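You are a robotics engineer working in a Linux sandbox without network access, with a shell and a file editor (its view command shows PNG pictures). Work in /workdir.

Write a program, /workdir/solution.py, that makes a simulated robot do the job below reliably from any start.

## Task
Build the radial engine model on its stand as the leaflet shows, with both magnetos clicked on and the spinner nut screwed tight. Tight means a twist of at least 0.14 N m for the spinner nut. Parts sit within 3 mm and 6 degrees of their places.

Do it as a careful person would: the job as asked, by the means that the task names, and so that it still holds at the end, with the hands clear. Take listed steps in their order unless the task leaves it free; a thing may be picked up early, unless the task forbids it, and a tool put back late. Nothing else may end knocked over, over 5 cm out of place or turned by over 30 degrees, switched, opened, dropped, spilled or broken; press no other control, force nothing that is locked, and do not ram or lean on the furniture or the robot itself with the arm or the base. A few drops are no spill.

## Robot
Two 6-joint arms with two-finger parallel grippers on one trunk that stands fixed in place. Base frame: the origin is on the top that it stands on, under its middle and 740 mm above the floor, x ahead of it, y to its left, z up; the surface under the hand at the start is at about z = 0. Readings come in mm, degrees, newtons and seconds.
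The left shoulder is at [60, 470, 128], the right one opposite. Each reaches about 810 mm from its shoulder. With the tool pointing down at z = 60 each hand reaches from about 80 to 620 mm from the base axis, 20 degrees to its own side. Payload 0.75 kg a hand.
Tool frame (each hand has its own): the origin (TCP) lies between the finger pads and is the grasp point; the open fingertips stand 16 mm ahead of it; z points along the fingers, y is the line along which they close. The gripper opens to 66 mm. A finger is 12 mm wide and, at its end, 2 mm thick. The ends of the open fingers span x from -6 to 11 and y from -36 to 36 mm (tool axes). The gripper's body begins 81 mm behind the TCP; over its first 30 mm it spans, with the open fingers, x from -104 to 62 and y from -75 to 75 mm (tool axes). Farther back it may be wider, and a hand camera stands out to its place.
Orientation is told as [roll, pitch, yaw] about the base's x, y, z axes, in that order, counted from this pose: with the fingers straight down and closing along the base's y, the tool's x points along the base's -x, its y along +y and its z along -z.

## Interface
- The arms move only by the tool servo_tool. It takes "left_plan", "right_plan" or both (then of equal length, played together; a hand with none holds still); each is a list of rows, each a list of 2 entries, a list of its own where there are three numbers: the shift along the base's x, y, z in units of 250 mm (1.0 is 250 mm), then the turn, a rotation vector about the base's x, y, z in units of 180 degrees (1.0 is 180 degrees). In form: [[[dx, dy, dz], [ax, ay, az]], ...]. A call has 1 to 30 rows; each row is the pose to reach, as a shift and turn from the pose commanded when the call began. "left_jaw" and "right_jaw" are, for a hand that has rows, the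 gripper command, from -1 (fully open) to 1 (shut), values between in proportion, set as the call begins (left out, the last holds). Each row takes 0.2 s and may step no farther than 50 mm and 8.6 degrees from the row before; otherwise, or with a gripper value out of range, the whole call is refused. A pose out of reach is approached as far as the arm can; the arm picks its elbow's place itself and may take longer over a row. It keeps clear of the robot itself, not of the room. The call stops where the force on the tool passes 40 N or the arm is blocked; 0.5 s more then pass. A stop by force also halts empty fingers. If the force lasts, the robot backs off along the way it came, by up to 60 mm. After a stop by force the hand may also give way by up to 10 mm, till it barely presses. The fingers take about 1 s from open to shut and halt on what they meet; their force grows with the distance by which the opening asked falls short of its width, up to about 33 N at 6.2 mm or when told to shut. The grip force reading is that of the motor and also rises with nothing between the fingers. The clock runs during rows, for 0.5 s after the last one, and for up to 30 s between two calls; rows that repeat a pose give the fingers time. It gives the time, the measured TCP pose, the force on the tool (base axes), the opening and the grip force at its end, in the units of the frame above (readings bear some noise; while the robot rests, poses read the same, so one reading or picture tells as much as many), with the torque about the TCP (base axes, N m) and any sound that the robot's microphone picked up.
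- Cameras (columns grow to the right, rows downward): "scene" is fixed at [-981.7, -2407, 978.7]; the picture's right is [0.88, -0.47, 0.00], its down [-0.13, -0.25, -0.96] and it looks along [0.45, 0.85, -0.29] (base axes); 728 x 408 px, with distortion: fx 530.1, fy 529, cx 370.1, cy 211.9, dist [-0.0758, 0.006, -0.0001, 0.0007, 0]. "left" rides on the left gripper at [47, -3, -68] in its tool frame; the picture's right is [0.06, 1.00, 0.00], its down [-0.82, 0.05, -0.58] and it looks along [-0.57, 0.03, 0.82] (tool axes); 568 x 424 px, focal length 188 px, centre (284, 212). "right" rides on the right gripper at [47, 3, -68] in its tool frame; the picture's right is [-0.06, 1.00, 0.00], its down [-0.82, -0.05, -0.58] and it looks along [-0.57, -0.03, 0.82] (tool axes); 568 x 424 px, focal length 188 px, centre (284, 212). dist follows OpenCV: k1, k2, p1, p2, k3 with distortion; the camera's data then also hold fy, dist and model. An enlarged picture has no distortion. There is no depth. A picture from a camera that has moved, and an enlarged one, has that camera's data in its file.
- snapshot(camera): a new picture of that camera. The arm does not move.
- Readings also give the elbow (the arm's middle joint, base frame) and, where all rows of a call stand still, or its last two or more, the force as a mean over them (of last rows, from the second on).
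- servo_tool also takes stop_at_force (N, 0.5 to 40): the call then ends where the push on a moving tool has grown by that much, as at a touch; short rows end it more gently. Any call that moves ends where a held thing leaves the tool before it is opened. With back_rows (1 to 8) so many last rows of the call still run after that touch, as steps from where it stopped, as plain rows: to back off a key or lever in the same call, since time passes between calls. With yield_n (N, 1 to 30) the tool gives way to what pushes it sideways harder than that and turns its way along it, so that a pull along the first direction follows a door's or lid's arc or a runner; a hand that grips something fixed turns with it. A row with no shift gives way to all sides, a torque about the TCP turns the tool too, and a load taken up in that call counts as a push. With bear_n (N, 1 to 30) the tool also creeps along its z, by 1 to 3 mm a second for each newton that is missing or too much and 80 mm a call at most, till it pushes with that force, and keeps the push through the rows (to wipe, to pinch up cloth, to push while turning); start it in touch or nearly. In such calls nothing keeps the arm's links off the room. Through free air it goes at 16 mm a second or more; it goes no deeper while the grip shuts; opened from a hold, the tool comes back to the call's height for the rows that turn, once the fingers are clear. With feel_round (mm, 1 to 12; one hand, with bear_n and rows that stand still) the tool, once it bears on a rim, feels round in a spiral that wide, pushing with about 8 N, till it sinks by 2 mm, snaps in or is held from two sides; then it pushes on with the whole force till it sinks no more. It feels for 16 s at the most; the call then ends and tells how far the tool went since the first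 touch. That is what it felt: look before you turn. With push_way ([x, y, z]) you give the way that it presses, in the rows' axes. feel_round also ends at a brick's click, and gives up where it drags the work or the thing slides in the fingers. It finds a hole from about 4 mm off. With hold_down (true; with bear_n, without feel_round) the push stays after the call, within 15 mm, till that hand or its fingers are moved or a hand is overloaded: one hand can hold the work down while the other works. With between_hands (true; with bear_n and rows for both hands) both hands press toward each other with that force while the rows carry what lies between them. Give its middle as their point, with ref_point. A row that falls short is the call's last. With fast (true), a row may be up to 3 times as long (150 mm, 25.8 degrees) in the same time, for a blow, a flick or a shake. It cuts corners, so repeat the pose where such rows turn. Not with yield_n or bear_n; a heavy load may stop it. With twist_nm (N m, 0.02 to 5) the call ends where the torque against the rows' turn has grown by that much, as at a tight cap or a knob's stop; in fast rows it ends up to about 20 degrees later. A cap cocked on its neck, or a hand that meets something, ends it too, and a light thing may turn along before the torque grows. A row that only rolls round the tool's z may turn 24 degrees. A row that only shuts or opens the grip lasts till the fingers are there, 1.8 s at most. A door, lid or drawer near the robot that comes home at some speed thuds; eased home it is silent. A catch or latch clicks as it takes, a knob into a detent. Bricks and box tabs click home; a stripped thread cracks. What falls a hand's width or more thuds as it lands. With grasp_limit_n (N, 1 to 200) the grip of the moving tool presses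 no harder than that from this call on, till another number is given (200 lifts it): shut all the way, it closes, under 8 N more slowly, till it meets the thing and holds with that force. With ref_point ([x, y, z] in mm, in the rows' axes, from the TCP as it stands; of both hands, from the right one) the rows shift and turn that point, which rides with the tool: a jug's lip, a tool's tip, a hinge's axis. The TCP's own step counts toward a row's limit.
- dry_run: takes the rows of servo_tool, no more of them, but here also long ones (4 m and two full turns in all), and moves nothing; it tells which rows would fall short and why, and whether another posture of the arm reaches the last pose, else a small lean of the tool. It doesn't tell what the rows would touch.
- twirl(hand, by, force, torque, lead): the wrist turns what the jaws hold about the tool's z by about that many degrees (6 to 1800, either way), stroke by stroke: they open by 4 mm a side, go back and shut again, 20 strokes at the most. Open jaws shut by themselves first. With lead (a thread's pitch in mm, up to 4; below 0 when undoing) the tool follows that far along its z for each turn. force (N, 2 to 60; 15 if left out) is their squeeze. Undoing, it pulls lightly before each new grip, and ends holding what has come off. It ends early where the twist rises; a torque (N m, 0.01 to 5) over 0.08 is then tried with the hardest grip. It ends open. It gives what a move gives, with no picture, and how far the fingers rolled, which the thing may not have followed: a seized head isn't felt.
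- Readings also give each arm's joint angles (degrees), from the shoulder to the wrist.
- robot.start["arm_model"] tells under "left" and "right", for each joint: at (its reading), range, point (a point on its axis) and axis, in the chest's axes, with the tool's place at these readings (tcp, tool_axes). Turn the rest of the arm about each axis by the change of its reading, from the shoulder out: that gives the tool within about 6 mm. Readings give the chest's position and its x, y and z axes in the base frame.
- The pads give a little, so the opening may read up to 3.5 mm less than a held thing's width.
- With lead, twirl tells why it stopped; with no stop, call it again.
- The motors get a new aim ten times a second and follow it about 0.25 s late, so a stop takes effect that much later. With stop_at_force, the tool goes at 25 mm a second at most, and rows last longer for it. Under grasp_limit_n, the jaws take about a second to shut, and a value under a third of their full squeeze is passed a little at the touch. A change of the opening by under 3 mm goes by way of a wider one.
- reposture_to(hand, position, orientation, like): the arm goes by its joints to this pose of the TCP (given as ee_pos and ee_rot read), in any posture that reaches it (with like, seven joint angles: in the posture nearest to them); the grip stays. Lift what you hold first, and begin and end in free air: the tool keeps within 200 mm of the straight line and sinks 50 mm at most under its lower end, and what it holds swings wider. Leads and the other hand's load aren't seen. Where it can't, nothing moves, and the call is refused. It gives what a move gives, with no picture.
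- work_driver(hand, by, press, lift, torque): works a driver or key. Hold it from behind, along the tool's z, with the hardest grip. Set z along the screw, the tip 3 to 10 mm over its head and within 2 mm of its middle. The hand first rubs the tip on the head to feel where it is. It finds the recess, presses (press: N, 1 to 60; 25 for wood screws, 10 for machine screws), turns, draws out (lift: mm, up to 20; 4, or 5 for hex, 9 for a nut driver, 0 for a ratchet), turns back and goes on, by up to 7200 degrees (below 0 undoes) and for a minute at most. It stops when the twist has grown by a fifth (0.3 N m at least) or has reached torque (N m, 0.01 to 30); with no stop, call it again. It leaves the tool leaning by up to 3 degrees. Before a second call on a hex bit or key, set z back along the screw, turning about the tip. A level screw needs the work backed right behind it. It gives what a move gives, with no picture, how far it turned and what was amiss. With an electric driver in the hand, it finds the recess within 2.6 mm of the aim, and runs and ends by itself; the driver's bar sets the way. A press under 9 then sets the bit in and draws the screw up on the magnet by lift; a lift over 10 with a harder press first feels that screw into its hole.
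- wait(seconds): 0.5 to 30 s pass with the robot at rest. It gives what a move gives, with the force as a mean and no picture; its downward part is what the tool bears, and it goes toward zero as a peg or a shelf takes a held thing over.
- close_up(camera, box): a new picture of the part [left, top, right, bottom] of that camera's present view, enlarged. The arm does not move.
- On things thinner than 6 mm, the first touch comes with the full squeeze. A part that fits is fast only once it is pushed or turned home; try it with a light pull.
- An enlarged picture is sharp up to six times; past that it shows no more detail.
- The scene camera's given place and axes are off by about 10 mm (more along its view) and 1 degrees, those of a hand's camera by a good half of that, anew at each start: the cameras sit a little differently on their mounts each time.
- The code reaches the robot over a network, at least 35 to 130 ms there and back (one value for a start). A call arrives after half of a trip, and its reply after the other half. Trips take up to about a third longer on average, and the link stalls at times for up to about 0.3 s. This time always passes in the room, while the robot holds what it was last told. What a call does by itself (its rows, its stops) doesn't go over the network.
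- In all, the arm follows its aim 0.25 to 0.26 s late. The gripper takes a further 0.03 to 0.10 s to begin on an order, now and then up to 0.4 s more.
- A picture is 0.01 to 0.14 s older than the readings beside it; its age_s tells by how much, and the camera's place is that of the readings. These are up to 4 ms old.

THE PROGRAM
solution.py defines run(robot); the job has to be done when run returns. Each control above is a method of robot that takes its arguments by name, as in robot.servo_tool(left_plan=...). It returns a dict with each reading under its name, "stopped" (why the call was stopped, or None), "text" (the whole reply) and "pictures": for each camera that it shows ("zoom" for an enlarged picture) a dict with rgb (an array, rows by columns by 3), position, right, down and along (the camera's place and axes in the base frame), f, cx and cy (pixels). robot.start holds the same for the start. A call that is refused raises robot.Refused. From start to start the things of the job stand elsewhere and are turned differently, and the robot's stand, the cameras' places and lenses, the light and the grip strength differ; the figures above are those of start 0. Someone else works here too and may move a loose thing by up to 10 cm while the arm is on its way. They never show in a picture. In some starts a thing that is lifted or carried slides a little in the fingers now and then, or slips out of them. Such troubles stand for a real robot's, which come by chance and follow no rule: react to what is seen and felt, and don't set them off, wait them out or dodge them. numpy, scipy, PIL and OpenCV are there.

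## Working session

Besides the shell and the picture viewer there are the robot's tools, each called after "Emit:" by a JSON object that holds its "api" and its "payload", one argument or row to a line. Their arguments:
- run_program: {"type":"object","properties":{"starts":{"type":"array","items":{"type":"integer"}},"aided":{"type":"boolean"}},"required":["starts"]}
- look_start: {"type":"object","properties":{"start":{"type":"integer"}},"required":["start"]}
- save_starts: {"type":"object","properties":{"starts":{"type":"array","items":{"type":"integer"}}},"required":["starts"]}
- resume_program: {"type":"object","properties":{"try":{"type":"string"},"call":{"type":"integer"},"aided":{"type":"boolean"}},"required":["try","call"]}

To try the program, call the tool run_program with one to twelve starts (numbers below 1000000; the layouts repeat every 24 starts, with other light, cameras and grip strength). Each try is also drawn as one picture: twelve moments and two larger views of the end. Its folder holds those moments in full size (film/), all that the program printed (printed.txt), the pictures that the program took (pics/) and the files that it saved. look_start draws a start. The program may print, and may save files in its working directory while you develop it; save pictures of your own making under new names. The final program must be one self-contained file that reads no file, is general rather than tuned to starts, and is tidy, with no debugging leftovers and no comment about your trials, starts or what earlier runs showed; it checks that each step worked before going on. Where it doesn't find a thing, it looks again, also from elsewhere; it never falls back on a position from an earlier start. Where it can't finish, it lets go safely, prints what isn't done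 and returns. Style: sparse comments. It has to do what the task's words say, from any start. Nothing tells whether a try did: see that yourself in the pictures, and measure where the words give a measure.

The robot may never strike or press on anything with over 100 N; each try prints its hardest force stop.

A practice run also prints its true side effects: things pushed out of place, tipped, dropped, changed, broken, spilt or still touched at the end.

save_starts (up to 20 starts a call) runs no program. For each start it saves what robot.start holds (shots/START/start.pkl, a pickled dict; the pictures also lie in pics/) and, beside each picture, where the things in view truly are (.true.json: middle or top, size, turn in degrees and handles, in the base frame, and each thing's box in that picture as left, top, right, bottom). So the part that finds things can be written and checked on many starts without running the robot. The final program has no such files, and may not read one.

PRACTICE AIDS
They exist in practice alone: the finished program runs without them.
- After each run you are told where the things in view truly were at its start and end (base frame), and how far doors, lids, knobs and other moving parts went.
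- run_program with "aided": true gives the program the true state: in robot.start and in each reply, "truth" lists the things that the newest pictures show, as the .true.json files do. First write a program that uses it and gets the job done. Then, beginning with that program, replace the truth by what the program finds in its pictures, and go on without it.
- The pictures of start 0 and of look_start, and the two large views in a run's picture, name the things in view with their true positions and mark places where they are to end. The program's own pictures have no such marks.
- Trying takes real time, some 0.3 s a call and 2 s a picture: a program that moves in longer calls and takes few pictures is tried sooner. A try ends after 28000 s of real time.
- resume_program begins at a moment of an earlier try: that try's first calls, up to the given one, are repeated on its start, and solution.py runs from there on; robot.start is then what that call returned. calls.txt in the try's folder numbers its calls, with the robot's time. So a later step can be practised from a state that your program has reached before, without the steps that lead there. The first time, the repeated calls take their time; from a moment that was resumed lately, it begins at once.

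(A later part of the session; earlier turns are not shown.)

```bash
cd /workdir/dev; cat src/80_work*
```

```text
# ---------------------------------------------------------------- handling

NUDGES = EYE, EYE, flat(0.8, 0, 1.5), flat(-0.8, 0, -1.5), flat(0.5, 1), flat(-0.5, -1)
CREEP = 1.8  # how far a hand drifts forward as it comes down, over the sine of its lean
PITCH = 1.25  # of the spinner nut's thread
ROUND_NUT = 43.0  # the opening at which the fingers turn freely round it
TIGHT, TIGHT_ENOUGH = 0.22, 0.17  # N m: the twist aimed at, and the least that will do where the fingers slip


def pick(bench, kind):
    """Takes up the handiest loose part of a kind; one that has fallen or sits badly on the stand comes first."""
    sources = [thing for thing in bench.loose(kind) if thing.raised or thing.kind in FALLEN][:1] or bench.loose(kind)
    kind = sources[0].kind
    planner = Planner(bench, kind, sources[0] if len(sources) == 1 else None)
    try:
        plan = planner.onward(planner.ways, sources)
    except Impasse:
        for thing in sources:
            if not thing.raised:
                bench.lose(thing)
        raise
    arm, grip, thing, taken = plan.arm, plan.grip, plan.source, plan.taken
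    note("PICK", kind.name, plan.cost, arm.name, grip.cost, thing.pose[:2, 3], "relay" * (plan.target.seat is None))  #dbg
    bench.snags[arm, grip, thing, taken] += 3
    tool = thing.pose @ kind.turns[taken] @ grip.tool
    out = norm(tool[:2, 3] - bench.use(arm).shoulder[:2])
    if out < 200:
        bench.travel(arm, parking(arm), grip.width + grip.spread)
        if not all(arm.allows(pose) for pose in (tool, *approach(thing, tool))):
            bench.snags[arm, grip, thing, taken] = np.inf
            raise Trouble(f"the {kind.name} lies too near the robot")
    bench.travel(arm, approach(thing, tool)[-1], grip.width + grip.spread)
    if thing.raised:
        see_stand(bench, arm)
    score, seen = (see_seated if thing.raised else see_lying)(bench, arm, thing)
    change = untwist(inv(thing.pose) @ seen)
    if score < (FAINT if norm(change[:2]) < 3 else SEEN):
        bench.lose(thing)
        raise Trouble(f"the {kind.name} is not where it was")
    thing.pose = seen
    if norm(change[:3]) > 8 or abs(change[5]) > 8:
        bench.snags[arm, grip, thing, taken] -= 3
        return
    tool = seen @ kind.turns[taken] @ grip.tool
    way = approach(thing, tool)[-1 if out < 155 else 0:]  # beside the arm's foot there is no room to settle low
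    arm.glide(shift(z=12) @ way[0], rest=0)
    arm.settle(way[0], PAD, 0.075 * grip.spread)
    arm.glide(tool, step=5, start=way[0])
    miss = untwist(inv(tool) @ arm.pose())  #dbg
    if arm.pose()[2, 3] - tool[2, 3] > 5:
        arm.glide(*way)
        raise Trouble(f"the fingers did not get round the {kind.name}")
    arm.jaws(0)
    note("  grasp", miss, untwist(inv(tool) @ arm.pose()), arm.gap, arm.reading("gripper_force"))  #dbg
    if not 0.7 * grip.width < arm.gap < grip.width + 4:
        arm.jaws(max(arm.gap, grip.width) + grip.spread)
        arm.glide(*way)
        if not thing.raised:
            bench.lose(thing)
        raise Trouble(f"the fingers did not shut on the {kind.name} as they should")
    hold = inv(arm.pose()) @ seen @ kind.turns[taken]
    hold[1, 3] = inv(grip.tool)[1, 3]
    arm.held, arm.grip, arm.hold = thing, grip, shift(*PAD) @ turn(x=grip.roll) @ shift(*-PAD) @ hold
    arm.misses = 0
    arm.glide(*way, rest=1)
    see_held(bench, arm)


def height_over(arm, goal):
    return arm.held.kind.height(arm.pose() @ arm.hold, goal)


def lower(arm, goal, start, end, step, **options):
    """Moves the held part from one height over its goal to another; gives the height it has got to."""
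    start, end = (goal @ shift(z=z) @ inv(arm.hold) for z in (start, end))
    arm.glide(end, step=step, start=start, **options)
    note("  lower", (inv(goal) @ end @ arm.hold)[2, 3], untwist(inv(goal) @ arm.pose() @ arm.hold), arm.reading("force"), arm.gap)  #dbg
    return height_over(arm, goal)


def wiggle(arm, goal, aim):
    """Frees a part that jams on the shaft by circling it a little; gives the height it has got to."""
    circles = [flat(1.2 * cosine, 1.2 * sine, 3 * cosine * sine, aim) for cosine, sine, _ in radial(range(0, 720, 45))]
    arm.play([arm.joints_for(goal @ step @ inv(arm.hold)) for step in circles + [shift(z=aim)] * 3])
    note("  wiggle", aim, untwist(inv(goal) @ arm.pose() @ arm.hold), arm.reading("force"))  #dbg
    return height_over(arm, goal)


def let_go(bench, arm, pose):
    """Opens the fingers as wide as there is room, and leaves the part at that pose."""
    thing, obstacles = arm.held, bench.obstacles(arm, [arm.held])
    gaps = arm.grip.width + np.array([22, 16, 11, RELEASE])
    rooms = np.array([clearance(arm.balls(arm.joints(), hand_balls(gap)), obstacles, 3) for gap in gaps])
    thing.pose, arm.held = pose, None
    arm.jaws(gaps[np.argmax(rooms > rooms[-1] - 0.3)])
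    way = approach(thing, arm.pose())
    arm.glide(shift(z=8) @ arm.pose(), step=4, rest=0)
    arm.glide(*way, step=15)
    arm.anchor(0.5)


def set_down(bench, arm, goal):
    thing, place = arm.held, Thing(arm.held.kind, goal)
    bench.travel(arm, approach(place, goal @ inv(arm.hold))[-1])
    see_held(bench, arm)
    arm.glide(approach(place, goal @ inv(arm.hold))[0], rest=0)
    lower(arm, goal, 18, -2, 3)
    let_go(bench, arm, goal)
    if tilt_of(goal) > 45:
        thing.kind, thing.pose = thing.kind.before, goal @ thing.kind.fall


def press_home(bench, arm, goal):
    """Presses ever harder on a magneto until it is heard to snap on."""
    depth = -3
    while "snap" not in bench.link.heard and depth > -26 and height_over(arm, goal) < 4:
        lower(arm, goal, depth, depth - 4, 3)
        depth -= 4
    if depth < -3:
        lower(arm, goal, depth, -3, 5, lead=0)
    return "snap" in bench.link.heard


def insert(bench, arm, goal):
    """Lowers the held part onto its seat; tells whether it got there."""
    kind = arm.held.kind
    height = aim = kind.entry + 5
    bottom = kind.rest - 3
    arm.settle(goal @ shift(z=aim) @ inv(arm.hold), moved(arm.hold, kind.key), 0.35)
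    bench.link.heard = ""
    while aim > bottom and height < aim + 6:
        start, aim = aim, aim - 15 if aim > bottom + 20 else bottom
        height = lower(arm, goal, start, aim, 2.5 if start > kind.entry else 4)
        if kind.on_shaft and aim + 6 < height < kind.entry - 0.5:
            height = wiggle(arm, goal, aim)
    if kind is MAGNETO:
        return press_home(bench, arm, goal)
    for _ in range(3):
        see_held(bench, arm, goal)
        off = untwist(inv(goal) @ arm.pose() @ arm.hold)
        note("  down", kind.name, height_over(arm, goal), off)  #dbg
        if height_over(arm, goal) > kind.rest + {CYLINDER: 4, SPINNER: 5.5}.get(kind, 2.5):
            return False
        if not kind.period or (abs(off[5]) < 2 and norm(off[3:5]) < 5):
            if kind is IGNITION:  # so that the opening fingers do not sink onto its tube
                lower(arm, goal, bottom, 0, 3, lead=0)
            return kind is not SPINNER or start_thread(arm, goal)
        lower(arm, goal, kind.rest + 2, bottom, 2)
    return False


def spin(arm, seat, hold, start, end):
    """Turns the hand about the shaft, from one angle and height to another."""
    steps = np.linspace(start, end, int(abs(end[0] - start[0]) / 6.5) + 2)[1:]
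    return arm.play([arm.joints_for(seat @ flat(0, 0, *step) @ inv(hold)) for step in steps])


def start_thread(arm, goal):
    """Gives the spinner nut its first stroke; false if a light pull then shows that it is still loose."""
    yaw = -sweep(arm, goal @ shift(z=SPINNER.rest + 6), arm.hold, -1)
    turned, height = goal @ turn(z=yaw), SPINNER.rest + PITCH * yaw / 360
    if spin(arm, goal, arm.hold, (0, SPINNER.rest - 3), (yaw, height - 2)):
        before = height_over(arm, turned)
        if lower(arm, turned, height - 2, height + 6, 2) > before + 3.5:
            spin(arm, goal, arm.hold, (yaw, height + 6), (0, 20))
            return False
        lower(arm, turned, height + 6, height, 3, lead=0)
        arm.jaws(ROUND_NUT)
        spin(arm, goal, arm.hold, (yaw, height), (0, height + 3))
    return True


def mount(bench, arm, place, turned):
    """Puts the held part on its seat. It stays in the hand if the stand has been moved or the part has slid."""
    thing, kind, seat, planned = arm.held, place.kind, place.seat @ turned, arm.hold
    over = place.pose @ turned @ shift(z=kind.over) @ inv(arm.hold)
    if not kind.on_shaft:
        rise, back = max(150 - seat[2, 3] - kind.over, 0), -radial(arm.heading(over[:3, 3]))
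        lookout = bench.first_clear(arm, (shift(*(far * back + rise * UP)) @ over for far in (0, 30, 60, 90) if rise))
        bench.travel(arm, over if lookout is None else lookout)
        if norm((see_stand(bench, arm) @ seat - place.pose)[:2, 3]) > 5:
            return
    bench.travel(arm, over)
    while True:
        arm.glide(bench.stand @ seat @ shift(z=kind.entry + 18) @ inv(planned), step=7)
        see_held(bench, arm)
        goal = see_stand(bench, arm) @ seat
        if arm.misses == len(NUDGES):
            raise Trouble(f"the {kind.name} does not go onto its seat")
        if norm((goal - place.pose)[:2, 3]) > 8 or tilt_of(inv(planned) @ arm.hold) > 7:
            return
        creep = CREEP * kind.on_shaft * arm.pose()[:2, 2]
        if insert(bench, arm, shift(*-creep) @ goal @ NUDGES[arm.misses]):
            break
        arm.misses += 1
    thing.seat = place.seat
    let_go(bench, arm, bench.stand @ seat @ shift(z=6 * (kind is SPINNER)))
    if kind not in (MAGNETO, SPINNER):
        check_seated(bench, arm, thing)


def check_seated(bench, arm, thing):
    doubts = []
    for seen in itertools.islice(sightings(bench, arm, thing), 2):
        off = inv(thing.pose) @ seen
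        askew = tilt_of(off) > 5 or (thing.kind.period and abs(yaw_of(off)) > 4)
        if norm(off[:2, 3]) < 2.6 and off[2, 3] < 3 and not askew:
            return
        doubts.append(seen)
    if not doubts:
        bench.lose(thing)
        raise Trouble(f"the {thing.kind.name} is not on the stand")
    thing.pose, thing.seat = doubts[0], None
    raise Trouble(f"the {thing.kind.name} does not sit right")


def deliver(bench, arm):
    """Mounts the held part, or lays it where it can be taken better."""
    kind, planner = arm.held.kind, Planner(bench, arm.held.kind, arm.held)
    plan = planner.onward([(arm, planner.in_hand)], [], direct=arm.misses < len(NUDGES))
    note("DELIVER", plan.cost, plan.target.pose[:3, 3])  #dbg
    if plan.target.seat is None:
        if planner.due and planner.easiest([(arm, arm.grip)], [], planner.seats).arm:
            bench.snags[arm, arm.grip] += 4
        set_down(bench, arm, plan.target.pose @ kind.turns[plan.given])
    else:
        mount(bench, arm, plan.target, kind.turns[plan.given])


def work_on(bench, kind, done, steps):
    """Takes up and delivers parts of a kind, from whatever state the last step has left, until done."""
    last = Trouble(f"the {kind.name} could not be mounted")
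    while bench.holder() or not done():
        if not steps:
            raise last
        steps -= 1
        checkpoint(bench)  #dbg
        try:
            if bench.holder():
                check_held(bench, bench.holder())
                deliver(bench, bench.holder())
                continue
            search(bench, kind)
            if not bench.loose(kind):
                raise Impasse(f"no {kind.name} was found")
            pick(bench, kind)
        except Impasse:
            raise
        except Trouble as trouble:
            note("TROUBLE", trouble)  #dbg
            print(f"Setback: {trouble}.")
            last = trouble


def add_part(bench, kind):
    free = len(bench.free_seats(kind))
    work_on(bench, kind, lambda: len(bench.free_seats(kind)) < free, 24)


def make_room(bench):
    """Lays the propeller aside if it lies so near the stand that the cylinders would bar the way to it."""
    def clear():
        return all(norm((thing.pose - bench.stand)[:2, 3]) > 142 for thing in bench.loose(PROPELLER))

    with contextlib.suppress(Trouble):
        work_on(bench, PROPELLER, clear, 3)


def screw(arm, seat, grip, height):
    """Turns the spinner nut down from that height, stroke by stroke, until it is tight; gives the last twist."""
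    hold, yaw, turned, twists = inv(grip.tool), 0, 0, [0] * 4

    def turn_by(angle, sink=0.0):
        nonlocal yaw, height
        start, yaw, height = (yaw, height), yaw + angle, max(height - sink, 0)
        if not spin(arm, seat, hold, start, (yaw, height)):
            raise Trouble("the hand was stopped while it turned the spinner nut")
        note("  turn", angle, height, untwist(inv(seat @ turn(z=yaw)) @ arm.pose() @ hold), arm.reading("wrist_torque"), arm.gap)  #dbg
        if arm.gap < 0.7 * grip.width:
            raise Trouble("the fingers have slipped off the spinner nut")
        return arm.reading("wrist_torque")[2]

    def tight():
        return np.mean(twists[-2:]) > TIGHT or np.mean(twists[-5:]) > TIGHT_ENOUGH

    friction = np.mean([turn_by(-10) for _ in range(6)])
    while not tight():
        if turned > 360 * (SPINNER.rest + 3) / PITCH:
            raise Trouble("the spinner nut does not come tight")
        arm.anchor(0.5)
        turn_by(sweep(arm, seat @ flat(0, 0, yaw, height), hold, 1))
        arm.jaws(0)
        room = max(sweep(arm, seat @ flat(0, 0, yaw, height), hold, -1), 5)
        while room and not tight():
            angle = min(room, 100 if height > 2.5 else 12 if max(twists[-2:]) < 0.4 * TIGHT else 6)
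            twists.append(turn_by(-angle, PITCH * angle / 360) - friction)
            room, turned = room - angle, turned + angle
        arm.jaws(ROUND_NUT)
    note("TIGHT", friction, np.array(twists[-10:]), turned)  #dbg
    turn_by(-yaw, -3)
    return np.mean(twists[-2:])


def straighten(bench):
    """Takes a blade of the propeller loosely between the fingers and swings it towards its place."""
    propeller = bench.mounted(PROPELLER)
    plan = Planner(bench, PROPELLER, propeller).easiest(itertools.product(bench.arms, BLADE_GRIPS), [propeller], [])
    if not plan.arm:
        raise Trouble("the propeller has turned, and its blades are out of reach")
    arm, grip, tool = bench.use(plan.arm), plan.grip, PROPELLER.turns[plan.taken] @ plan.grip.tool
    bench.travel(arm, shift(z=50) @ propeller.pose @ tool, grip.width + 22)
    seat, off = see_stand(bench, arm) @ propeller.seat, see_propeller(bench, arm)
    rest = off - np.clip(off, -30, 30)
    arm.settle(seat @ flat(0, 0, off, 20) @ tool, PAD, 1)
    arm.glide(seat @ turn(z=off) @ tool, step=5)
    arm.jaws(grip.width + 1)
    spin(arm, seat, inv(tool), (off, 0), (rest, 0))
    note("  swung", off, untwist(inv(seat) @ arm.pose() @ inv(tool)), arm.gap, arm.reading("gripper_force"))  #dbg
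    arm.held, arm.grip = propeller, grip
    let_go(bench, arm, bench.stand @ propeller.seat @ turn(z=rest))


def tighten(bench):
    checkpoint(bench)  #dbg
    nut = bench.mounted(SPINNER)
    planner = Planner(bench, SPINNER, nut)
    plan = planner.easiest(planner.ways, [], [Thing(SPINNER, bench.stand @ nut.seat, nut.seat)])
    if not plan.arm:
        raise Trouble("the spinner nut is out of reach")
    arm, grip, turned = plan.arm, plan.grip, nut.seat @ SPINNER.turns[plan.given]
    for swings_left in range(5, -1, -1):
        bench.travel(bench.use(arm), bench.stand @ turned @ shift(z=35) @ grip.tool, ROUND_NUT)
        if abs(see_propeller(bench, arm)) < 3.5 or not swings_left:
            break
        straighten(bench)
    seat = see_stand(bench, arm) @ turned
    height = nut_height(bench, arm, nut)
    ready = seat @ shift(z=height + 12) @ grip.tool
    if norm((arm.pose() - ready)[:3, 3]) > 35:
        bench.travel(arm, shift(z=23) @ ready, ROUND_NUT)
    arm.glide(ready, rest=0)
    arm.settle(ready, PAD, 0.5)
    arm.glide(shift(z=-12) @ ready, step=4, start=ready)
    try:
        torque = screw(arm, seat, grip, height)
    finally:
        arm.held, arm.grip = nut, grip
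        let_go(bench, arm, bench.stand @ nut.seat)
    if nut_height(bench, arm, nut) > 2.8:
        raise Trouble("the spinner nut is not screwed home")
    if abs(see_propeller(bench, arm)) > 5.5:
        raise Trouble("the propeller has turned out of its place")
    return torque


def nut_height(bench, arm, nut):
    for seen in sightings(bench, arm, nut):
        return np.clip(seen[2, 3] - nut.seat[2, 3], 0, SPINNER.rest)
    bench.lose(nut)
    raise Trouble("the spinner nut is not on the shaft")


def build(bench):
    for kind in KINDS:
        while bench.free_seats(kind):
            if kind is CYLINDER:
                make_room(bench)
            add_part(bench, kind)
    print(f"The engine is built, and the spinner nut is tightened to about {tighten(bench):.2f} N m.")


def prepare(bench):
    calibrate(bench)
    survey(bench)


def persist(step, bench):
    for tries_left in (3, 2, 1, 0):
        try:
            return step(bench)
        except Trouble as trouble:
            note("TROUBLE", trouble)  #dbg
            if not tries_left:
                raise
            print(f"Setback: {trouble}.")


def withdraw(bench):
    """Lays down whatever a hand still holds, and takes the hands clear."""
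    for arm in bench.arms:
        check_held(bench, arm)
        if arm.held:
            kind, planner = arm.held.kind, Planner(bench, arm.held.kind, arm.held)
            plan = planner.easiest([(arm, planner.in_hand)], [], sum(free_places(bench, kind, [arm.held]), []))
            if plan.target is None:
                raise Trouble(f"there is no place to lay the {kind.name} down")
            set_down(bench, arm, plan.target.pose @ kind.turns[plan.given])
        bench.park(arm)


def run(robot):
    bench = Bench(robot)
    try:
        persist(prepare, bench)
        persist(build, bench)
    except Trouble as trouble:
        missing = [f"mounting the {kind.name}" for kind in KINDS if bench.stand is None or bench.free_seats(kind)]
        print(f"Stopped: {trouble}. Not done: {', '.join([*missing, 'tightening the spinner nut'])}.")
    try:
        persist(withdraw, bench)
    except Trouble as trouble:
        print(f"The hands are not clear: {trouble}.")
```

```bash
cd /workdir/dev; cat src/70_survey* src/75_plan*
```

```text
# ---------------------------------------------------------------- keeping track of things

SURVEY = (("left", 170, 70), ("left", 150, 290), ("left", 400, 250), ("left", 480, 470), ("left", 230, 470),
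          ("right", 540, -240), ("right", 400, -60), ("right", 170, -60), ("right", 140, -230), ("right", 330, -290))
PLAIN_TO_FAINT = EXHAUST, CYLINDER, CRANKCASE, IGNITION, PROPELLER, MAGNETO, SPACER, GEAR, SPINNER
FAINT, LIKELY, SEEN, CLEAR = 0.19, 0.24, 0.3, 0.38  # degrees of evidence
HELD, HELD_NUT = (3, 0.6, 3, 2, 6, 2), (3, 0.6, 1.5, 1, 1.5, 2)
STANDING, SEATED = (2, 2, 0.6, 0.1, 0.1, 1.5), (1, 1, 1, 1, 1, 3)


def nearer_arm(bench, point):
    return min(bench.arms, key=lambda arm: norm(arm.shoulder[:2] - point[:2]))


def look_closer(bench, point, candidates):
    """Checks the likeliest find of each posture near a point; gives the clearest, if it is clear enough."""
    near = {thing.kind: thing for _, thing in best_first(candidates)[::-1] if norm(thing.pose[:3, 3] - point) < 25}
    arm, seen = bench.use(nearer_arm(bench, point)), []
    for swing in (-30, 30):
        for thing in near.values() if bench.hover(arm, point, 100, swing) else ():
            score, pose = see_lying(bench, arm, thing)
            if score > CLEAR:
                seen.append((score, Thing(thing.kind, levelled(pose))))
    return best_first(seen)[:1]


def take_stock(bench, kind, views):
    """Adds the parts of a kind that the views show and that are still missing; doubtful ones get a closer look."""
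    missing, scenery = len(bench.free_seats(kind)) - len(bench.loose(kind)), bench.scenery()
    candidates = [candidate for posture in bench.postures if missing and posture.upright is kind
                  for candidate in find(posture, views, scenery, missing)]
    found = list(apart(candidates, scenery))
    note(kind.name, [(round(float(s), 2), (KINDS + FALLEN).index(t.kind), t.pose[:2, 3].round()) for s, t in found[:missing + 1]])  #dbg
    rival = found[missing][0] if len(found) > missing else 0
    sure = []
    for score, thing in found[:missing + 2]:
        if score > max(CLEAR + 0.05, rival + 0.15):
            sure.append((1 + score, thing))
        elif score > LIKELY and sum(s > 0.5 for s, _ in sure) < missing:
            sure += look_closer(bench, thing.pose[:3, 3], candidates)
    bench.things += [thing for _, thing in best_first(sure)[:missing]]


def survey(bench, swing=0):
    views = [view for name, *point in SURVEY for view in bench.scan(bench.use(getattr(bench, name)), point, 240, swing)]
    if bench.leaflet is None:
        bench.leaflet = find_leaflet(views)
        bench.wall = find_wall([view for view in views if view.arm is bench.left], bench.wall)
    for kind in PLAIN_TO_FAINT:
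        take_stock(bench, kind, views)


def search(bench, kind):
    """Looks for lost parts where they were, and all over the table if none of this kind is left."""
    while bench.lost:
        thing = bench.lost.pop()
        point = thing.pose[:3, 3]
        arm = bench.use(nearer_arm(bench, point))
        views = [view for swing in (-35, 35) for view in bench.scan(arm, point, 190, swing)]
        take_stock(bench, thing.kind.upright, views)
    for swing in (45, -45):
        if not bench.loose(kind):
            survey(bench, swing)


def see_lying(bench, arm, thing):
    """The evidence that a part lies about where it is thought to, and its exact pose."""
    kind, scenery = thing.kind, bench.scenery([thing])
    view = arm.look(widened(kind.shape, thing.pose, 10))
    yaws = range(-21, 22, 3) if kind.period and not kind.marks else (0,)
    poses = hunt(view, kind.shape, [thing.pose @ turn(z=yaw) for yaw in yaws], lattice(12, 0.6), scenery)
    poses = [fit_lying([view], kind, pose, scenery, (5, 3, 2, 1.5)) for pose in poses[:3]] or [thing.pose]
    score, pose = best_first((evidence(view, kind, pose, scenery)[0], pose) for pose in poses)[0]  #dbg
    note("  lying", kind.name, score, untwist(inv(thing.pose) @ pose))  #dbg
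    show(view, kind.shape, pose)  #dbg
    return best_first((evidence(view, kind, pose, scenery)[0], pose) for pose in poses)[0]


def check_held(bench, arm):
    if arm.held and arm.gap < 2:
        thing, arm.held = arm.held, None
        thing.pose = arm.pose() @ arm.hold
        bench.lose(thing)
        raise Trouble(f"the {thing.kind.name} is not in the fingers")


def see_held(bench, arm, seat=None):
    """Measures how the part sits in the fingers."""
    check_held(bench, arm)
    kind, others = arm.held.kind, [(bench.model(), bench.stand)]
    view = arm.look(widened(kind.shape, arm.pose() @ arm.hold, 8))
    about, expected = view.tool @ shift(*PAD), view.tool @ arm.hold
    tilts = [(0, pitch) for pitch in range(-30, 31, 3)] + list(itertools.product((-16, -8, 8, 16), range(-12, 13, 6)))
    poses = [about @ turn(*tilt) @ inv(about) @ expected for tilt in tilts]
    poses += [expected @ turn(z=yaw) for yaw in range(-12, 13, 3) if yaw and kind.period]
    steps, slack = lattice(7, 0.5) @ about[:3, [0, 2, 1]].T, HELD_NUT if kind is SPINNER else HELD
    score, pose = pin_down(view, kind, expected, poses, steps, slack, others, seat, about)
    note("  held", kind.name, arm.gap, score, untwist(inv(about) @ pose @ inv(expected) @ about))  #dbg
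    show(view, kind.shape, pose, others)  #dbg
    if score > LIKELY:
        arm.hold = inv(view.tool) @ pose


def locate_stand(bench, arm):
    model = bench.model()
    view = arm.look(moved(bench.stand, model.corners))
    others = [(arm.held.kind.shape, view.tool @ arm.hold)] if arm.held else []
    fit = Fit([view], model, bench.stand, STANDING, (4, 2.5, 1.5, 1), others)
    if view.match(model, fit.pose, others)[0] < SEEN:
        view, places = arm.look_wide(), [shift(*step) @ bench.stand for step in lattice(100, 40)]
        for pose in hunt(view, model, places, lattice(20, 2), others)[:1]:
            fit = Fit([view], model, pose, LYING, (5, 3, 2, 1.5, 1), others)
    note("  stand", view.match(model, fit.pose, others), fit.quality, untwist(inv(bench.stand) @ fit.pose))  #dbg
    show(view, model, fit.pose, others)  #dbg
    if view.match(model, fit.pose, others)[0] < LIKELY:
        return None
    bench.move_stand(levelled(fit.pose))
    return fit.pose


def see_stand(bench, arm):
    """The stand's pose as this hand sees it from where it is; failing that, it is sought from above."""
    pose = locate_stand(bench, arm)
    if pose is None:
        for swing in (40, -40):
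            if bench.hover(arm, bench.stand[:3, 3], 260, swing) and locate_stand(bench, arm) is not None:
                break
        raise Trouble("the stand is not where it was")
    return pose


def see_seated(bench, arm, thing):
    """The evidence for a part that was let go on the stand, and its pose there."""
    kind, model = thing.kind, bench.model([thing])
    view = arm.look(np.vstack([moved(bench.stand, model.corners), moved(thing.pose, kind.shape.corners)]))
    stand = Fit([view], model, bench.stand, STANDING, (4, 2.5, 1.5, 1), [(kind.shape, thing.pose)]).pose
    expected, seat = stand @ inv(bench.stand) @ thing.pose, stand @ kind.seats[0]
    poses = [expected @ shift(z=z) for z in range(0, kind.entry + 1, 3)]
    poses += [expected @ twist([0, 0, abs(angle) / 3, *angle * axis])
              for angle in (-12, -6, 6, 12) for axis in np.eye(3) if kind.period]
    score, pose = pin_down(view, kind, expected, poses, lattice(3, 0.75), SEATED, [(model, stand)], seat)
    note("  seated", kind.name, score, untwist(inv(expected) @ pose))  #dbg
    show(view, kind.shape, pose, [(model, stand)])  #dbg
    return score, bench.stand @ inv(stand) @ pose


def sightings(bench, arm, thing):
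    """The poses at which a part shows on the stand: from here, then from other places."""
    for swing in (0, 60, -60):
        if not swing or bench.hover(arm, thing.pose[:3, 3], 215, swing):
            score, pose = see_seated(bench, arm, thing)
            if score > SEEN:
                yield pose


def see_propeller(bench, arm):
    """Notes how the propeller stands on the shaft; gives its turn away from its place."""
    propeller, shape = bench.mounted(PROPELLER), PROPELLER.shape
    view = arm.look(moved(bench.stand, bench.model().corners))
    seat = Fit([view], bench.model([propeller]), bench.stand, STANDING, (4, 2.5, 1.5, 1)).pose @ propeller.seat
    off = inv(seat) @ best_turn([view], shape, shape, seat, range(-90, 90))
    note("  propeller", yaw_of(off))  #dbg
    show(view, shape, seat @ off)  #dbg
    propeller.pose = bench.stand @ propeller.seat @ off
    return yaw_of(off)


def widened(shape, pose, by):
    return (moved(pose, shape.corners)[:, None] + by * np.vstack([np.eye(3), -np.eye(3)])).reshape(-1, 3)


# ---------------------------------------------------------------- planning

Plan = collections.namedtuple("Plan", "cost arm grip source taken target given", defaults=[None] * 6)
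RELEASE = 7.0  # how much wider than a part the fingers open at the least to let it go
MOUNTING_LEAN, TABLE_LEAN = 42.0, 56.0  # how far a hand may lean at a seat, and on the table
OWN_BODY = Shape()  # the room round an arm's foot that the robot keeps its fingers out of
OWN_BODY.solid([np.add(corner, 73 * (cosine * out + sine * UP))
                for corner in itertools.product((-30, 30), (-22, 22), (-20, 67))
                for out in radial(around(16)) for cosine, sine, _ in radial([0, 30, 60])])


def approach(place, tool):
    """The poses through which the hand comes to a place and leaves it, from near to far."""
    if place.raised:
        return [shift(z=z) @ tool for z in np.linspace(18, place.kind.over, 3)]
    return [shift(z=18) @ tool, shift(z=18) @ tool @ shift(z=38 / tool[2, 2])]


def strain(arm, poses, gap, obstacles, spare):
    """How awkward a run of tool poses is; infinite where the arm cannot take them with that much to spare."""
    leeway = min(arm.leeway(pose) for pose in poses)
    if leeway < 3 * spare - 1:
        return np.inf
    joints = [arm.joints_for(pose) for pose in poses]
    balls = np.vstack([arm.balls(q, hand_balls(gap)) for q in joints])
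    balls[:, 3] *= 1.02 + 0.08 * spare
    as_read = shift(*-arm.shoulder[:2]) @ arm.forward(joints[0]) @ inv(poses[0])
    room = clearance(balls, obstacles + [(OWN_BODY, as_read)], 8)
    if room < 1.3 * spare - 1:
        return np.inf
    return 8 / (leeway + 3) + (8 - room) ** 2 / 16 + (joints[0][5] / 170) ** 2 + (joints[0][3] / 50) ** 2


def sweep(arm, axis, hold, way):
    """By how many degrees, up to 300, a hand can turn the nut that it holds so: way is -1 to screw it on."""
    last = arm.joints_for(axis @ inv(hold))
    for angle in range(0, 300, 5):
        pose = axis @ turn(z=way * (angle + 5)) @ inv(hold)
        if arm.leeway(pose) < 0 or abs(arm.joints_for(pose) - last).max() > 30:
            break
        last = arm.joints_for(pose)
    return angle


def free_places(bench, kind, but):
    """Clear places on the table between the arms, the handiest first."""
    middle, size = bench.leaflet[1, 3], norm(kind.upright.shape.corners[:, :2], axis=1).max()
    obstacles = [(shape, inv(pose)) for shape, pose in bench.scenery(but)]
    rated = []
    for x, y in itertools.product(range(130, 450, 20), middle + np.arange(-260, 261, 20)):
        room = clearance(np.array([[x, y, 8, size]]), obstacles, 45)
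        if room > 10:
            rated.append((max(norm(arm.shoulder[:2] - (x, y)) for arm in bench.arms) - 2 * room, x, y))
    places = []
    for _, x, y in sorted(rated):
        if all(np.hypot(x - a, y - b) > 60 for a, b in places):
            places.append((x, y))
    return [[Thing(kind, flat(x, y, yaw)) for yaw in range(0, kind.period or 1, 45)] for x, y in places[:8]]


class Planner:
    """Weighs the ways to bring parts of one kind from place to place, with the bench as it is now."""

    def __init__(self, bench, kind, moving=None):
        self.bench, self.kind, self.moving = bench, kind, moving
        self.ways = sorted(itertools.product(bench.arms, kind.grips), key=lambda way: way[1].cost)
        self.in_hand = next((Grip(inv(arm.hold), arm.grip.width) for arm in bench.arms if arm.held), None)
        self.effort = functools.cache(self.effort)
        self.seats = bench.free_seats(kind)
        if kind is CYLINDER and len(self.seats) == len(kind.seats):
            del self.seats[1:]
        if kind in FALLEN:
            self.seats = [Thing(kind, place.pose @ inv(kind.fall))
                          for places in free_places(bench, kind, [moving]) for place in places]
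        self.due = kind in FALLEN or not any(map(bench.free_seats, KINDS[:KINDS.index(kind)]))

    def effort(self, arm, grip, place):
        """How awkward it is to hold the part so at this place, and which of the part's turns is best."""
        obstacles = self.bench.obstacles(arm, [place, self.moving], parked=True)
        spread, rest = (grip.spread, 0) if place.seat is None else (RELEASE, max(self.kind.rest - 3, 0))
        planned, options = grip is not self.in_hand, []
        if 180 - tilt_of(place.pose @ grip.tool) > (TABLE_LEAN if place.seat is None else MOUNTING_LEAN):
            return np.inf, 0
        for k, turned in enumerate(self.kind.turns):
            tool = place.pose @ turned @ grip.tool
            poses = [shift(z=rest) @ tool, *approach(place, tool)]
            needed = poses[:3] if self.kind is CYLINDER else poses
            cost = strain(arm, poses if planned else needed, grip.width + spread, obstacles, planned)
            if place.seat is not None and cost < np.inf:
                tipped = min(arm.leeway(needed[-1] @ turn(y=pitch)) for pitch in (-3, 3))
                cost += 4 * (planned and tipped < -1) + self.bench.snags[arm, grip]
                if self.kind is SPINNER:
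                    stroke = sweep(arm, place.pose @ turned @ shift(z=13), inv(grip.tool), -1)
                    cost += 6 - stroke / 50 if stroke >= (120 if planned else 90) else np.inf
            options.append((cost + self.bench.snags[arm, grip, place, k], k))
        return min(options)

    def easiest(self, ways, sources, targets):
        best = Plan(np.inf)
        for arm, grip in ways:
            cost, chosen = grip.cost, []
            for places in (sources, targets):
                place, k = None, 0
                if places and cost < best.cost:
                    place = min(places, key=lambda place: self.effort(arm, grip, place)[0])
                    effort, k = self.effort(arm, grip, place)
                    cost += effort
                chosen += [place, k]
            if cost < best.cost:
                best = Plan(cost, arm, grip, *chosen)
        return best

    def stopovers(self):
        """Places on the table from which there is a way to a seat, each with the part's handiest turns."""
        for places in free_places(self.bench, self.kind, [self.moving]):
            costs = [self.easiest(self.ways, [place], self.seats).cost for place in places]
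            for most in (min(costs) + 2, 100) if min(costs) < np.inf else ():
                yield [place for place, cost in zip(places, costs) if cost < most]

    def onward(self, ways, sources, direct=True):
        """The easiest way to the most awkward seat that is to be had, or else to a stopover."""
        plans = [self.easiest(ways, sources, [seat]) for seat in self.seats if direct and self.due]
        plans.sort(key=lambda plan: -plan.cost if plan.cost < 5 else plan.cost)
        for plan in itertools.chain(plans, (self.easiest(ways, sources, places) for places in self.stopovers())):
            if plan.arm:
                return plan
        raise Impasse(f"no way was found to mount the {self.kind.name}")
```

```bash
cd /workdir/dev; cat src/40_arm* src/60_bench*
```

```text
# ---------------------------------------------------------------- moving

UPPER_ARM, ELBOW_STEP, FOREARM, HAND = 300.0, 59.55, 300.0, 199.7
LOWEST = np.array([-150, -95, 26, -165, -95, -169])
HIGHEST = np.array([150, 67, 170, 165, 122, 169])
PLAY = np.array([0.28, 0.58, 0.47, 0.1, 0.1, 0.28])  # how far each joint trails its command
SAG = np.array([0, 1.0, 0.56, 0.65, 0.45, 0])
SIDEWAYS = np.array([1, 0, 0, 1, 0, 1])
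SHAKE = np.linspace(0.75, 0.12, 10) * (-1) ** np.arange(10)
WIDEST = 66.0
STILL = [[0, 0, 0], [0, 0, 0]]
UPPER_BALLS = np.array([(0, 0, 225, 22), (0, -22, 303, 22), (0, 22, 303, 22), (ELBOW_STEP, 0, 300, 45)])
FORE_BALLS = np.array([(0, 0, z, 30) for z in range(60, 241, 45)], float)
PALM_BALLS = np.array([(-82, 0, -120, 32), (-50, 0, -122, 20), (52, 0, -81, 15), (32, 0, -88, 10), (0, 0, -120, 32),
                       (0, 0, -160, 38), (0, 0, -200, 38),
                       *((x, y, -88, 14.5) for x in (-10, 10) for y in range(-64, 65, 16)),
                       *((x, y, -93, 14) for x in (-30, 30) for y in range(-40, 41, 16))])
FINGER_BALLS = np.array([(x, y, z, r) for xs, y, z, r in (
    ((0, 3, 5.5, 8.4), 1.3, 14.3, 1.3), ((0, 3, 5.5, 8.2), 2.2, 10.8, 2.1), ((0, 4, 8), 3.3, 6.5, 3.1),
    ((-1, 3.5, 8), 5, 0.5, 4.5), ((-1.5, 7.5), 7.5, -8, 6.5), ((-2, 8), 10.5, -19, 9), ((-4, 10), 14, -33, 12),
    ((-8, 14), 16, -50, 13), ((-10, 10), 16, -68, 13)) for x in xs])


def hand_balls(gap):
    finger = FINGER_BALLS + [0, gap / 2, 0, 0]
    return np.vstack([PALM_BALLS, finger, finger * [1, -1, 1, 1]])


class Link:
    """The robot, with its latest readings and what it has heard."""

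    def __init__(self, robot):
        self.robot, self.now, self.heard = robot, robot.start, ""

    def call(self, control, **arguments):
        try:
            reply = getattr(self.robot, control)(**arguments)
        except self.robot.Refused as refusal:
            raise Trouble(f"{control} was refused: {refusal}") from refusal
        if "left_ee_pos" in reply:
            self.now = reply
        self.heard += str(reply.get("heard", ""))
        return reply


class Arm:
    """One arm. Poses given to it and by it are true ones: its calibration is applied here."""

    def __init__(self, link, name):
        self.link, self.name = link, name
        self.side = -1 if name == "left" else 1
        start = link.robot.start
        self.shoulder = np.add(start["arm_model"][name]["point"][1], np.round(start["chest position"]))
        self.lens = start["pictures"][name]
        self.given_mount = inv(self.read_pose()) @ self.camera_pose(self.lens)
        self.errors = np.zeros(24)  # joint offsets, joint flex, camera mount, foot
        self.held = self.hold = self.grip = None  # the thing in the fingers, its pose in tool axes, its grip
        self.misses = 0  # how often that thing would not go on
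        self.reset()

    def reading(self, what):
        return np.array(self.link.now[f"{self.name}_{what}"], float)

    @property
    def gap(self):
        return float(self.reading("finger_gap"))

    def read_pose(self):
        pose = shift(*self.reading("ee_pos"))
        pose[:3, :3] = Rotation.from_euler("xyz", self.reading("ee_rot"), degrees=True).as_matrix()
        return pose @ turn(y=180)

    @staticmethod
    def camera_pose(picture):
        pose = shift(*picture["position"])
        axes = np.array([picture["right"], picture["down"], picture["along"]]).T
        pose[:3, :3] = Rotation.from_matrix(axes).as_matrix()
        return pose

    def links(self, q):
        upper = flat(*self.shoulder[:2], self.side * q[0], self.shoulder[2]) @ turn(y=q[1])
        fore = upper @ shift(ELBOW_STEP, 0, UPPER_ARM) @ turn(y=q[2])
        wrist = fore @ flat(0, 0, self.side * q[3], FOREARM) @ turn(y=q[4])
        return upper, fore, wrist @ flat(0, 0, self.side * q[5], HAND)

    def forward(self, q):
        return self.links(q)[2]

    def balls(self, q, hand):
        """Balls (x, y, z, radius) that fill the arm and the given hand."""
        links = [self.foot() @ link for link in self.links(q + self.bias(q))]
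        return np.vstack([np.c_[moved(link, balls[:, :3]), balls[:, 3]]
                          for link, balls in zip(links, (UPPER_BALLS, FORE_BALLS, hand))])

    def heading(self, point):
        return np.degrees(np.arctan2(point[1] - self.shoulder[1], point[0] - self.shoulder[0]))

    def inverse(self, pose, straightest=0.0):
        """Joint angles for a pose, or for the nearest one with the elbow no straighter than that."""
        x, y, z = pose[:3, 3] - HAND * pose[:3, 2] - self.shoulder
        upper, kink = np.hypot(UPPER_ARM, ELBOW_STEP), np.arctan2(ELBOW_STEP, UPPER_ARM)
        cosine = (x * x + y * y + z * z - upper ** 2 - FOREARM ** 2) / (2 * upper * FOREARM)
        bend = max(np.arccos(np.clip(cosine, -1, 1)), np.radians(straightest) - kink)
        rise = np.arctan2(np.hypot(x, y), z) - np.arctan2(FOREARM * np.sin(bend), upper + FOREARM * np.cos(bend))
        waist, shoulder, elbow = np.degrees([np.arctan2(y, x), rise - kink, bend + kink])
        w = (turn(z=waist) @ turn(y=shoulder + elbow)).T @ pose
        wrist = np.degrees([np.arctan2(w[1, 2], w[0, 2]), np.arccos(np.clip(w[2, 2], -1, 1)),
                            np.arctan2(w[2, 1], -w[2, 0])])
        return np.r_[waist, shoulder, elbow, wrist] * [self.side, 1, 1, self.side, 1, self.side]

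    def load(self, q):
        """Each joint's share of the arm's weight."""
        upper, fore, roll, pitch = np.radians([q[1] + 11.3, q[1] + q[2], q[3], q[4]])
        out = np.sin(fore) * np.cos(pitch) + np.cos(fore) * np.sin(pitch) * np.cos(roll)
        return np.array([0, np.sin(upper) + 0.55 * np.sin(fore) + 0.12 * out, np.sin(fore) + 0.22 * out,
                         -np.sin(roll) * np.sin(pitch), out, 0])

    def bias(self, q):
        return self.errors[:6] + self.errors[6:12] * self.load(q)

    def mount(self):
        return self.given_mount @ twist(self.errors[12:18])

    def foot(self):
        return shift(*self.shoulder) @ twist(self.errors[18:]) @ shift(*-self.shoulder)

    def true_pose(self, q):
        return self.foot() @ self.forward(q + self.bias(q))

    def joints_for(self, pose):
        q = self.inverse(inv(self.foot()) @ pose, LOWEST[2] - 3 + self.errors[2])
        return q - self.bias(q - self.errors[:6])

    def joints(self):
        return self.inverse(self.read_pose())

    def pose(self):
        return self.true_pose(self.joints())

    def leeway(self, pose):
        """Degrees left to the nearest joint limit; negative where the pose is out of reach."""
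        q = self.joints_for(pose)
        return min((q - LOWEST).min(), (HIGHEST - q).min())

    def reset(self):
        """Estimates the standing command, which the robot does not tell, from where the arm rests."""
        self.trail = np.zeros(6)
        self.command = self.joints() - SAG * self.load(self.joints())

    def anchor(self, share):
        q = self.joints()
        self.command = self.command + share * (q + self.trail - SAG * self.load(q) - self.command)

    def rows(self, commands):
        start = self.forward(self.command)
        return [[((pose - start)[:3, 3] / 250).tolist(), (untwist(pose @ inv(start))[3:] / 180).tolist()]
                for pose in map(self.forward, commands)]

    def allows(self, pose):
        """Whether the robot lets the hand come that near to its own body."""
        rows = self.rows(np.linspace(self.command, self.joints_for(pose), 5)[1:])
        return "no clear posture" not in self.link.call("dry_run", **{f"{self.name}_plan": rows})["text"]

    def play(self, path, gap=None, shake=(), lead=12):
        """Goes through joint targets, one a row; lead is how fast it makes up for friction when a joint reverses."""
        before, commands = self.command - self.trail + SAG * self.load(self.command), [self.command]
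        for q, jolt in itertools.zip_longest(np.clip(path, LOWEST - 3, HIGHEST + 3), shake, fillvalue=0):
            self.trail = np.clip(self.trail + lead * np.where(abs(q - before) > 0.03, q - before, 0), -PLAY, PLAY)
            self.trail *= 1 - SIDEWAYS * bool(jolt)
            command, before = q + self.trail - SAG * self.load(q) + SIDEWAYS * jolt, q
            commands.extend(np.linspace(commands[-1], command, 2 + 2 * int(self.stride(commands[-1], command)))[1:])
        for k in range(1, len(commands), 30):
            reply = self.servo(self.rows(commands[k:k + 30]), gap)
            self.command = commands[:k + 30][-1]
            if reply["stopped"] or "out of reach" in reply["text"] or "leant on" in reply["text"]:
                self.reset()
                return False
        return True

    def stride(self, a, b):
        """How many of the longest rows lie between two sets of joint angles."""
        move = untwist(inv(self.forward(a)) @ self.forward(b))
        return max(norm(move[:3]) / 47, norm(move[3:]) / 8.4)

    def go(self, way, gap):
        """Goes through joint stations, slowing at each."""
        path = [self.joints()]
        for q in way:
            probes = np.linspace(path[-1], q, 7)
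            path.extend(np.linspace(path[-1], q, int(8.2 * max(map(self.stride, probes, probes[1:]))) + 2)[1:])
            path.insert(-1, 0.25 * path[-2] + 0.75 * path[-1])
        return self.play(path[1:] + path[-1:] * 2, gap)

    def glide(self, *poses, step=10.0, start=None, rest=2, **options):
        """Goes in straight lines through the poses, by about step mm a row."""
        path = []
        for a, b in zip((self.pose() if start is None else start, *poses), poses):
            move = untwist(inv(a) @ b)
            rows = int(max(norm(move[:3]) / step, norm(move[3:]) / 4)) + 1
            path += [self.joints_for(a @ twist(move * k / rows)) for k in range(1, rows + 1)]
        return self.play(path + path[-1:] * rest, **options)

    def settle(self, goal, point, within):
        """Comes down to a pose, again and again, until a point that rides with the tool is that near, sideways.

        Friction holds the joints that swing the hand sideways wherever they stop; a fading shake centres them.
        """
        for k in range(9):
            miss = moved(goal, point) - moved(self.pose(), point)
            out, aside, up = moved(turn(z=-self.heading(goal[:3, 3])), miss) / (within * (1 + k / 8))
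            tilt = norm(untwist(inv(goal) @ self.pose())[3:])
            note("   settle", np.array([out, aside, up]) * (within * (1 + k / 8)), tilt, self.joints() - self.joints_for(goal))  #dbg
            if k:
                self.anchor(max(0.7 / k, 0.45))
                if abs(aside) < 1 and abs(out) < 2 and abs(up) < 8 and tilt < 2.5 * within:
                    return
            shake = SHAKE if not k or abs(aside) > 0.8 or tilt > 2 * within else ()
            heights = np.r_[np.linspace(max(-miss[2], 6), 12, len(shake) or 3), np.linspace(12, 0, 6), 0]
            if not self.play([self.joints_for(shift(z=z) @ goal) for z in heights], shake=shake):
                raise Trouble(f"the {self.name} hand met something")

    def servo(self, rows, gap):
        jaw = {} if gap is None else {f"{self.name}_jaw": float(np.clip(1 - 2 * gap / WIDEST, -1, 1))}
        return self.link.call("servo_tool", **{f"{self.name}_plan": rows}, **jaw)

    def jaws(self, gap):
        self.servo([STILL] * 5, gap)

    def look(self, points):
        """A picture, enlarged round the given points."""
        size = np.array(self.lens["rgb"].shape[1::-1])
        local = moved(inv(self.pose() @ self.mount()), points)
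        pixels = self.lens["f"] * local[:, :2] / np.maximum(local[:, 2:], 5) + [self.lens["cx"], self.lens["cy"]]
        low, high = np.clip(pixels.min(0) - 8, 0, size), np.clip(pixels.max(0) + 8, 0, size)
        half = size / 2 * np.clip(((high - low) / size).max(), 1 / 6, 1)
        middle = np.clip((low + high) / 2, half, size - half)
        if half[0] < 0.45 * size[0]:
            return self.view(self.close_up(middle - half, middle + half))
        return self.view(self.link.call("snapshot", camera=self.name)["pictures"][self.name])

    def look_wide(self):
        """The whole view at twice the sharpness, pieced together from its quarters."""
        size = np.array(self.lens["rgb"].shape[1::-1])
        quarters = [[self.close_up(size * [i, k] / 2, size * [i + 1, k + 1] / 2) for i in (0, 1)] for k in (0, 1)]
        return self.view(dict(quarters[0][0], rgb=np.vstack([np.hstack([q["rgb"] for q in row]) for row in quarters])))

    def close_up(self, low, high):
        box = [int(round(v)) for v in (*low, *high)]
        return self.link.call("close_up", camera=self.name, box=box)["pictures"]["zoom"]

    def view(self, picture):
        read = self.camera_pose(picture) @ inv(self.given_mount)
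        read[:3, 3] = self.reading("ee_pos")
        return View(picture, self, self.inverse(read))


# ---------------------------------------------------------------- the bench

MARGIN = 14.0  # kept from everything while travelling
FOOT_RADIUS = 105.0
JOINT_WEIGHTS = np.array([7, 7, 5.5, 3.5, 4, 2.5])  # about how far a degree of each joint moves the hand


def block(xs, ys, zs):
    shape = Shape()
    shape.box(xs, ys, zs)
    return shape


def post(*steps):
    shape = Shape()
    for radius, top in steps:
        shape.lathe([(radius, -20), (radius, top)])
    return shape


MAST = post((50, 75), (22, 700))
ARM_FOOT = post((FOOT_RADIUS, 10), (78, 72), (52, 150))
HAND_BLOCK = block((-105, 65), (-76, 76), (-235, 16))
SIDE_WALL = block((-400, 1000), (0, 300), (0, 900))
SIDE_WALL.box((-400, -20), (-14, 0), (380, 540))  # with room for its light switch
BACK_WALL = block((0, 300), (-1200, 1200), (0, 900))
CLUTTER = block((-100, 900), (-900, 900), (-300, 38))


class Bench:
    """What is known of the workplace, and how to move through it."""

    def __init__(self, robot):
        self.link = Link(robot)
        self.arms = self.left, self.right = Arm(self.link, "left"), Arm(self.link, "right")
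        self.things, self.lost = [], []
        self.postures = list(KINDS)  # those to reckon with
        self.snags = collections.Counter()  # what speaks against grasps that were tried before
        self.stand = self.leaflet = None
        self.wall = self.left.shoulder[1] + FOOT_RADIUS

    def scenery(self, but=()):
        """Shapes and poses of all that stands on the bench."""
        known = [(MAST, EYE), (STAND, self.stand), (LEAFLET, self.leaflet)]
        known += [(ARM_FOOT, shift(*arm.shoulder[:2])) for arm in self.arms]
        known += [(thing.kind.shape, thing.pose) for thing in self.things if thing not in but]
        return [(shape, pose) for shape, pose in known if pose is not None]

    def holder(self):
        return next((arm for arm in self.arms if arm.held), None)

    def loose(self, kind):
        return [thing for thing in self.things if thing.kind.upright is kind and thing.seat is None]

    def mounted(self, kind):
        return next(thing for thing in self.things if thing.kind is kind and thing.seat is not None)

    def free_seats(self, kind):
        return [Thing(kind, self.stand @ seat, seat) for seat in kind.seats
                if not any(thing.seat is seat for thing in self.things)]

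    def lose(self, thing):
        self.things.remove(thing)
        self.lost.append(thing)
        self.postures += [kind for kind in FALLEN if kind.upright is thing.kind.upright and kind not in self.postures]

    def model(self, but=()):
        """The stand with all that is mounted on it."""
        shape = Shape()
        shape.add(STAND)
        for thing in self.things:
            if thing.seat is not None and thing not in but:
                shape.add(thing.kind.shape, inv(self.stand) @ thing.pose)
        return shape

    def move_stand(self, pose):
        for thing in self.things:
            if thing.raised:
                thing.pose = pose @ inv(self.stand) @ thing.pose
        self.stand = pose

    def obstacles(self, arm, but=(), parked=False):
        other = self.right if arm is self.left else self.left
        back = shift(470) @ turn(y=29) if self.leaflet is None else self.leaflet @ shift(200)
        known = self.scenery(but) + [(SIDE_WALL, shift(y=self.wall)), (BACK_WALL, back),
                                     (HAND_BLOCK, parking(other) if parked else other.pose())]
        return [(shape, inv(pose)) for shape, pose in known]

    def travel(self, arm, goal, gap=None):
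        """Goes to a pose round all that is known, with whatever the hand holds."""
        obstacles, hand = self.obstacles(arm, [arm.held]), hand_balls(arm.gap)
        early = gap is not None and clearance(arm.balls(arm.joints(), hand_balls(gap)), obstacles, 50) > 40
        if early:
            hand = np.vstack([hand, hand_balls(gap)])
        if arm.held:
            load = arm.held.kind.balls
            hand = np.vstack([hand, np.c_[moved(arm.hold, load[:, :3]), load[:, 3]]])
        ways = (route(arm, goal, hand, obstacles, margin) for margin in (MARGIN, 9, 5))
        way = next((way for way in ways if way is not None), None)
        if way is None:
            raise Trouble(f"the {arm.name} hand has no clear way")
        if not arm.go(way, gap if early else None):
            raise Trouble(f"the {arm.name} hand was stopped on its way")
        arm.anchor(0.35)
        if gap is not None and abs(arm.gap - gap) > 2:
            arm.jaws(gap)

    def park(self, arm):
        if norm((arm.pose() - parking(arm))[:3, 3]) > 30:
            self.travel(arm, parking(arm))

    def use(self, arm):
        self.park(self.right if arm is self.left else self.left)
        return arm

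    def first_clear(self, arm, poses):
        """The first of these poses that the open hand can take."""
        obstacles, hand = self.obstacles(arm, [arm.held]), hand_balls(WIDEST)
        for pose in poses:
            if arm.leeway(pose) > 2 and clearance(arm.balls(arm.joints_for(pose), hand), obstacles, 25) > 20:
                return pose
        return None

    def hover(self, arm, point, distance, swing):
        """Goes to look at a point of the table from as steeply above as the arm can get."""
        tries = itertools.product((0, 10, -10, 20, -20, 30, -30, 40, -40), (0, 30, -30, 60, -60, 90, -90))
        pose = self.first_clear(arm, (shift(*point[:2]) @ pointing(arm.heading(point) + swing + yaw, lean)
                                      @ shift(z=-distance)
                                      for lean, yaw in sorted(tries, key=lambda t: abs(t[0]) + abs(t[1]) / 4)))
        if pose is not None:
            self.travel(arm, pose, None if arm.held else WIDEST)
        return pose is not None

    def scan(self, arm, point, distance, swing):
        return [arm.look_wide()] if self.hover(arm, point, distance, swing) else []


def parking(arm):
    return shift(*(arm.shoulder + 250 * radial(5 * arm.side))[:2], 250) @ pointing(5 * arm.side)


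def clearance(balls, obstacles, most=MARGIN):
    for shape, back in obstacles:
        most = shape.distance(moved(back, balls[:, :3]), balls[:, 3], most)
    return most


def lowest(balls):
    return (balls[:, 2] - balls[:, 3]).min()


def stations(arm, ends):
    """Joint angles beside and above the straight way between two others."""
    found = []
    for q in np.linspace(*ends, 3):
        pose = arm.true_pose(q)
        out = (pose[:3, 3] - arm.shoulder) * [1, 1, 0]
        for pull, z in itertools.product((0, 0.3, 0.65, 1), (pose[2, 3] + 15, 130, 190, 250)):
            found.append(arm.joints_for(shift(*(pull * (380 * unit(out) - out) + (z - pose[2, 3]) * UP)) @ pose))
        found += [q + [aside, -back, 0, 0, back, 0] for aside in (-7, 0, 7) for back in (1, 6, 12)]
    return [q for q in found if (q > LOWEST).all() and (q < HIGHEST).all()]


def route(arm, goal, hand, obstacles, margin):
    """The shortest way that keeps the margin, except near its ends, as joint angles; None if there is none."""
    ends = [arm.joints(), arm.joints_for(goal)]
    rooms = [clearance(arm.balls(q, hand), obstacles) - 1 for q in ends]
    obstacles = obstacles + [(CLUTTER, shift(z=max(0, 54 - min(lowest(arm.balls(q, hand)) for q in ends))))]

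    def clear(joints):
        needs = [min(margin, *(rooms + 0.15 * norm((q - ends) * JOINT_WEIGHTS, axis=1))) for q in joints]
        swept = np.vstack([arm.balls(q, hand) + [0, 0, 0, need] for q, need in zip(joints, needs)])
        return clearance(swept, obstacles, 0) >= 0

    def between(a, b):
        return np.linspace(a, b, int(norm((a - b) * JOINT_WEIGHTS) / 12) + 3)

    if clear(between(*ends)):
        return ends[1:]
    nodes = np.array(ends + [q for q in stations(arm, ends) if clear([q])])
    lengths = norm((nodes[:, None] - nodes) * JOINT_WEIGHTS, axis=2) + 40
    checked = set()
    while len(checked) < 250:
        before = dijkstra(lengths, indices=1, return_predecessors=True)[1]
        if before[0] < 0:
            break
        way = [0]
        while way[-1] != 1:
            way.append(before[way[-1]])
        legs = [leg for leg in zip(way, way[1:]) if leg not in checked]
        if not legs:
            return nodes[way[1:]]
        a, b = min(legs, key=lambda leg: lengths[leg])
        checked.add((a, b))
        if not clear(between(nodes[a], nodes[b])):
            lengths[a, b] = lengths[b, a] = 0
    return None
```

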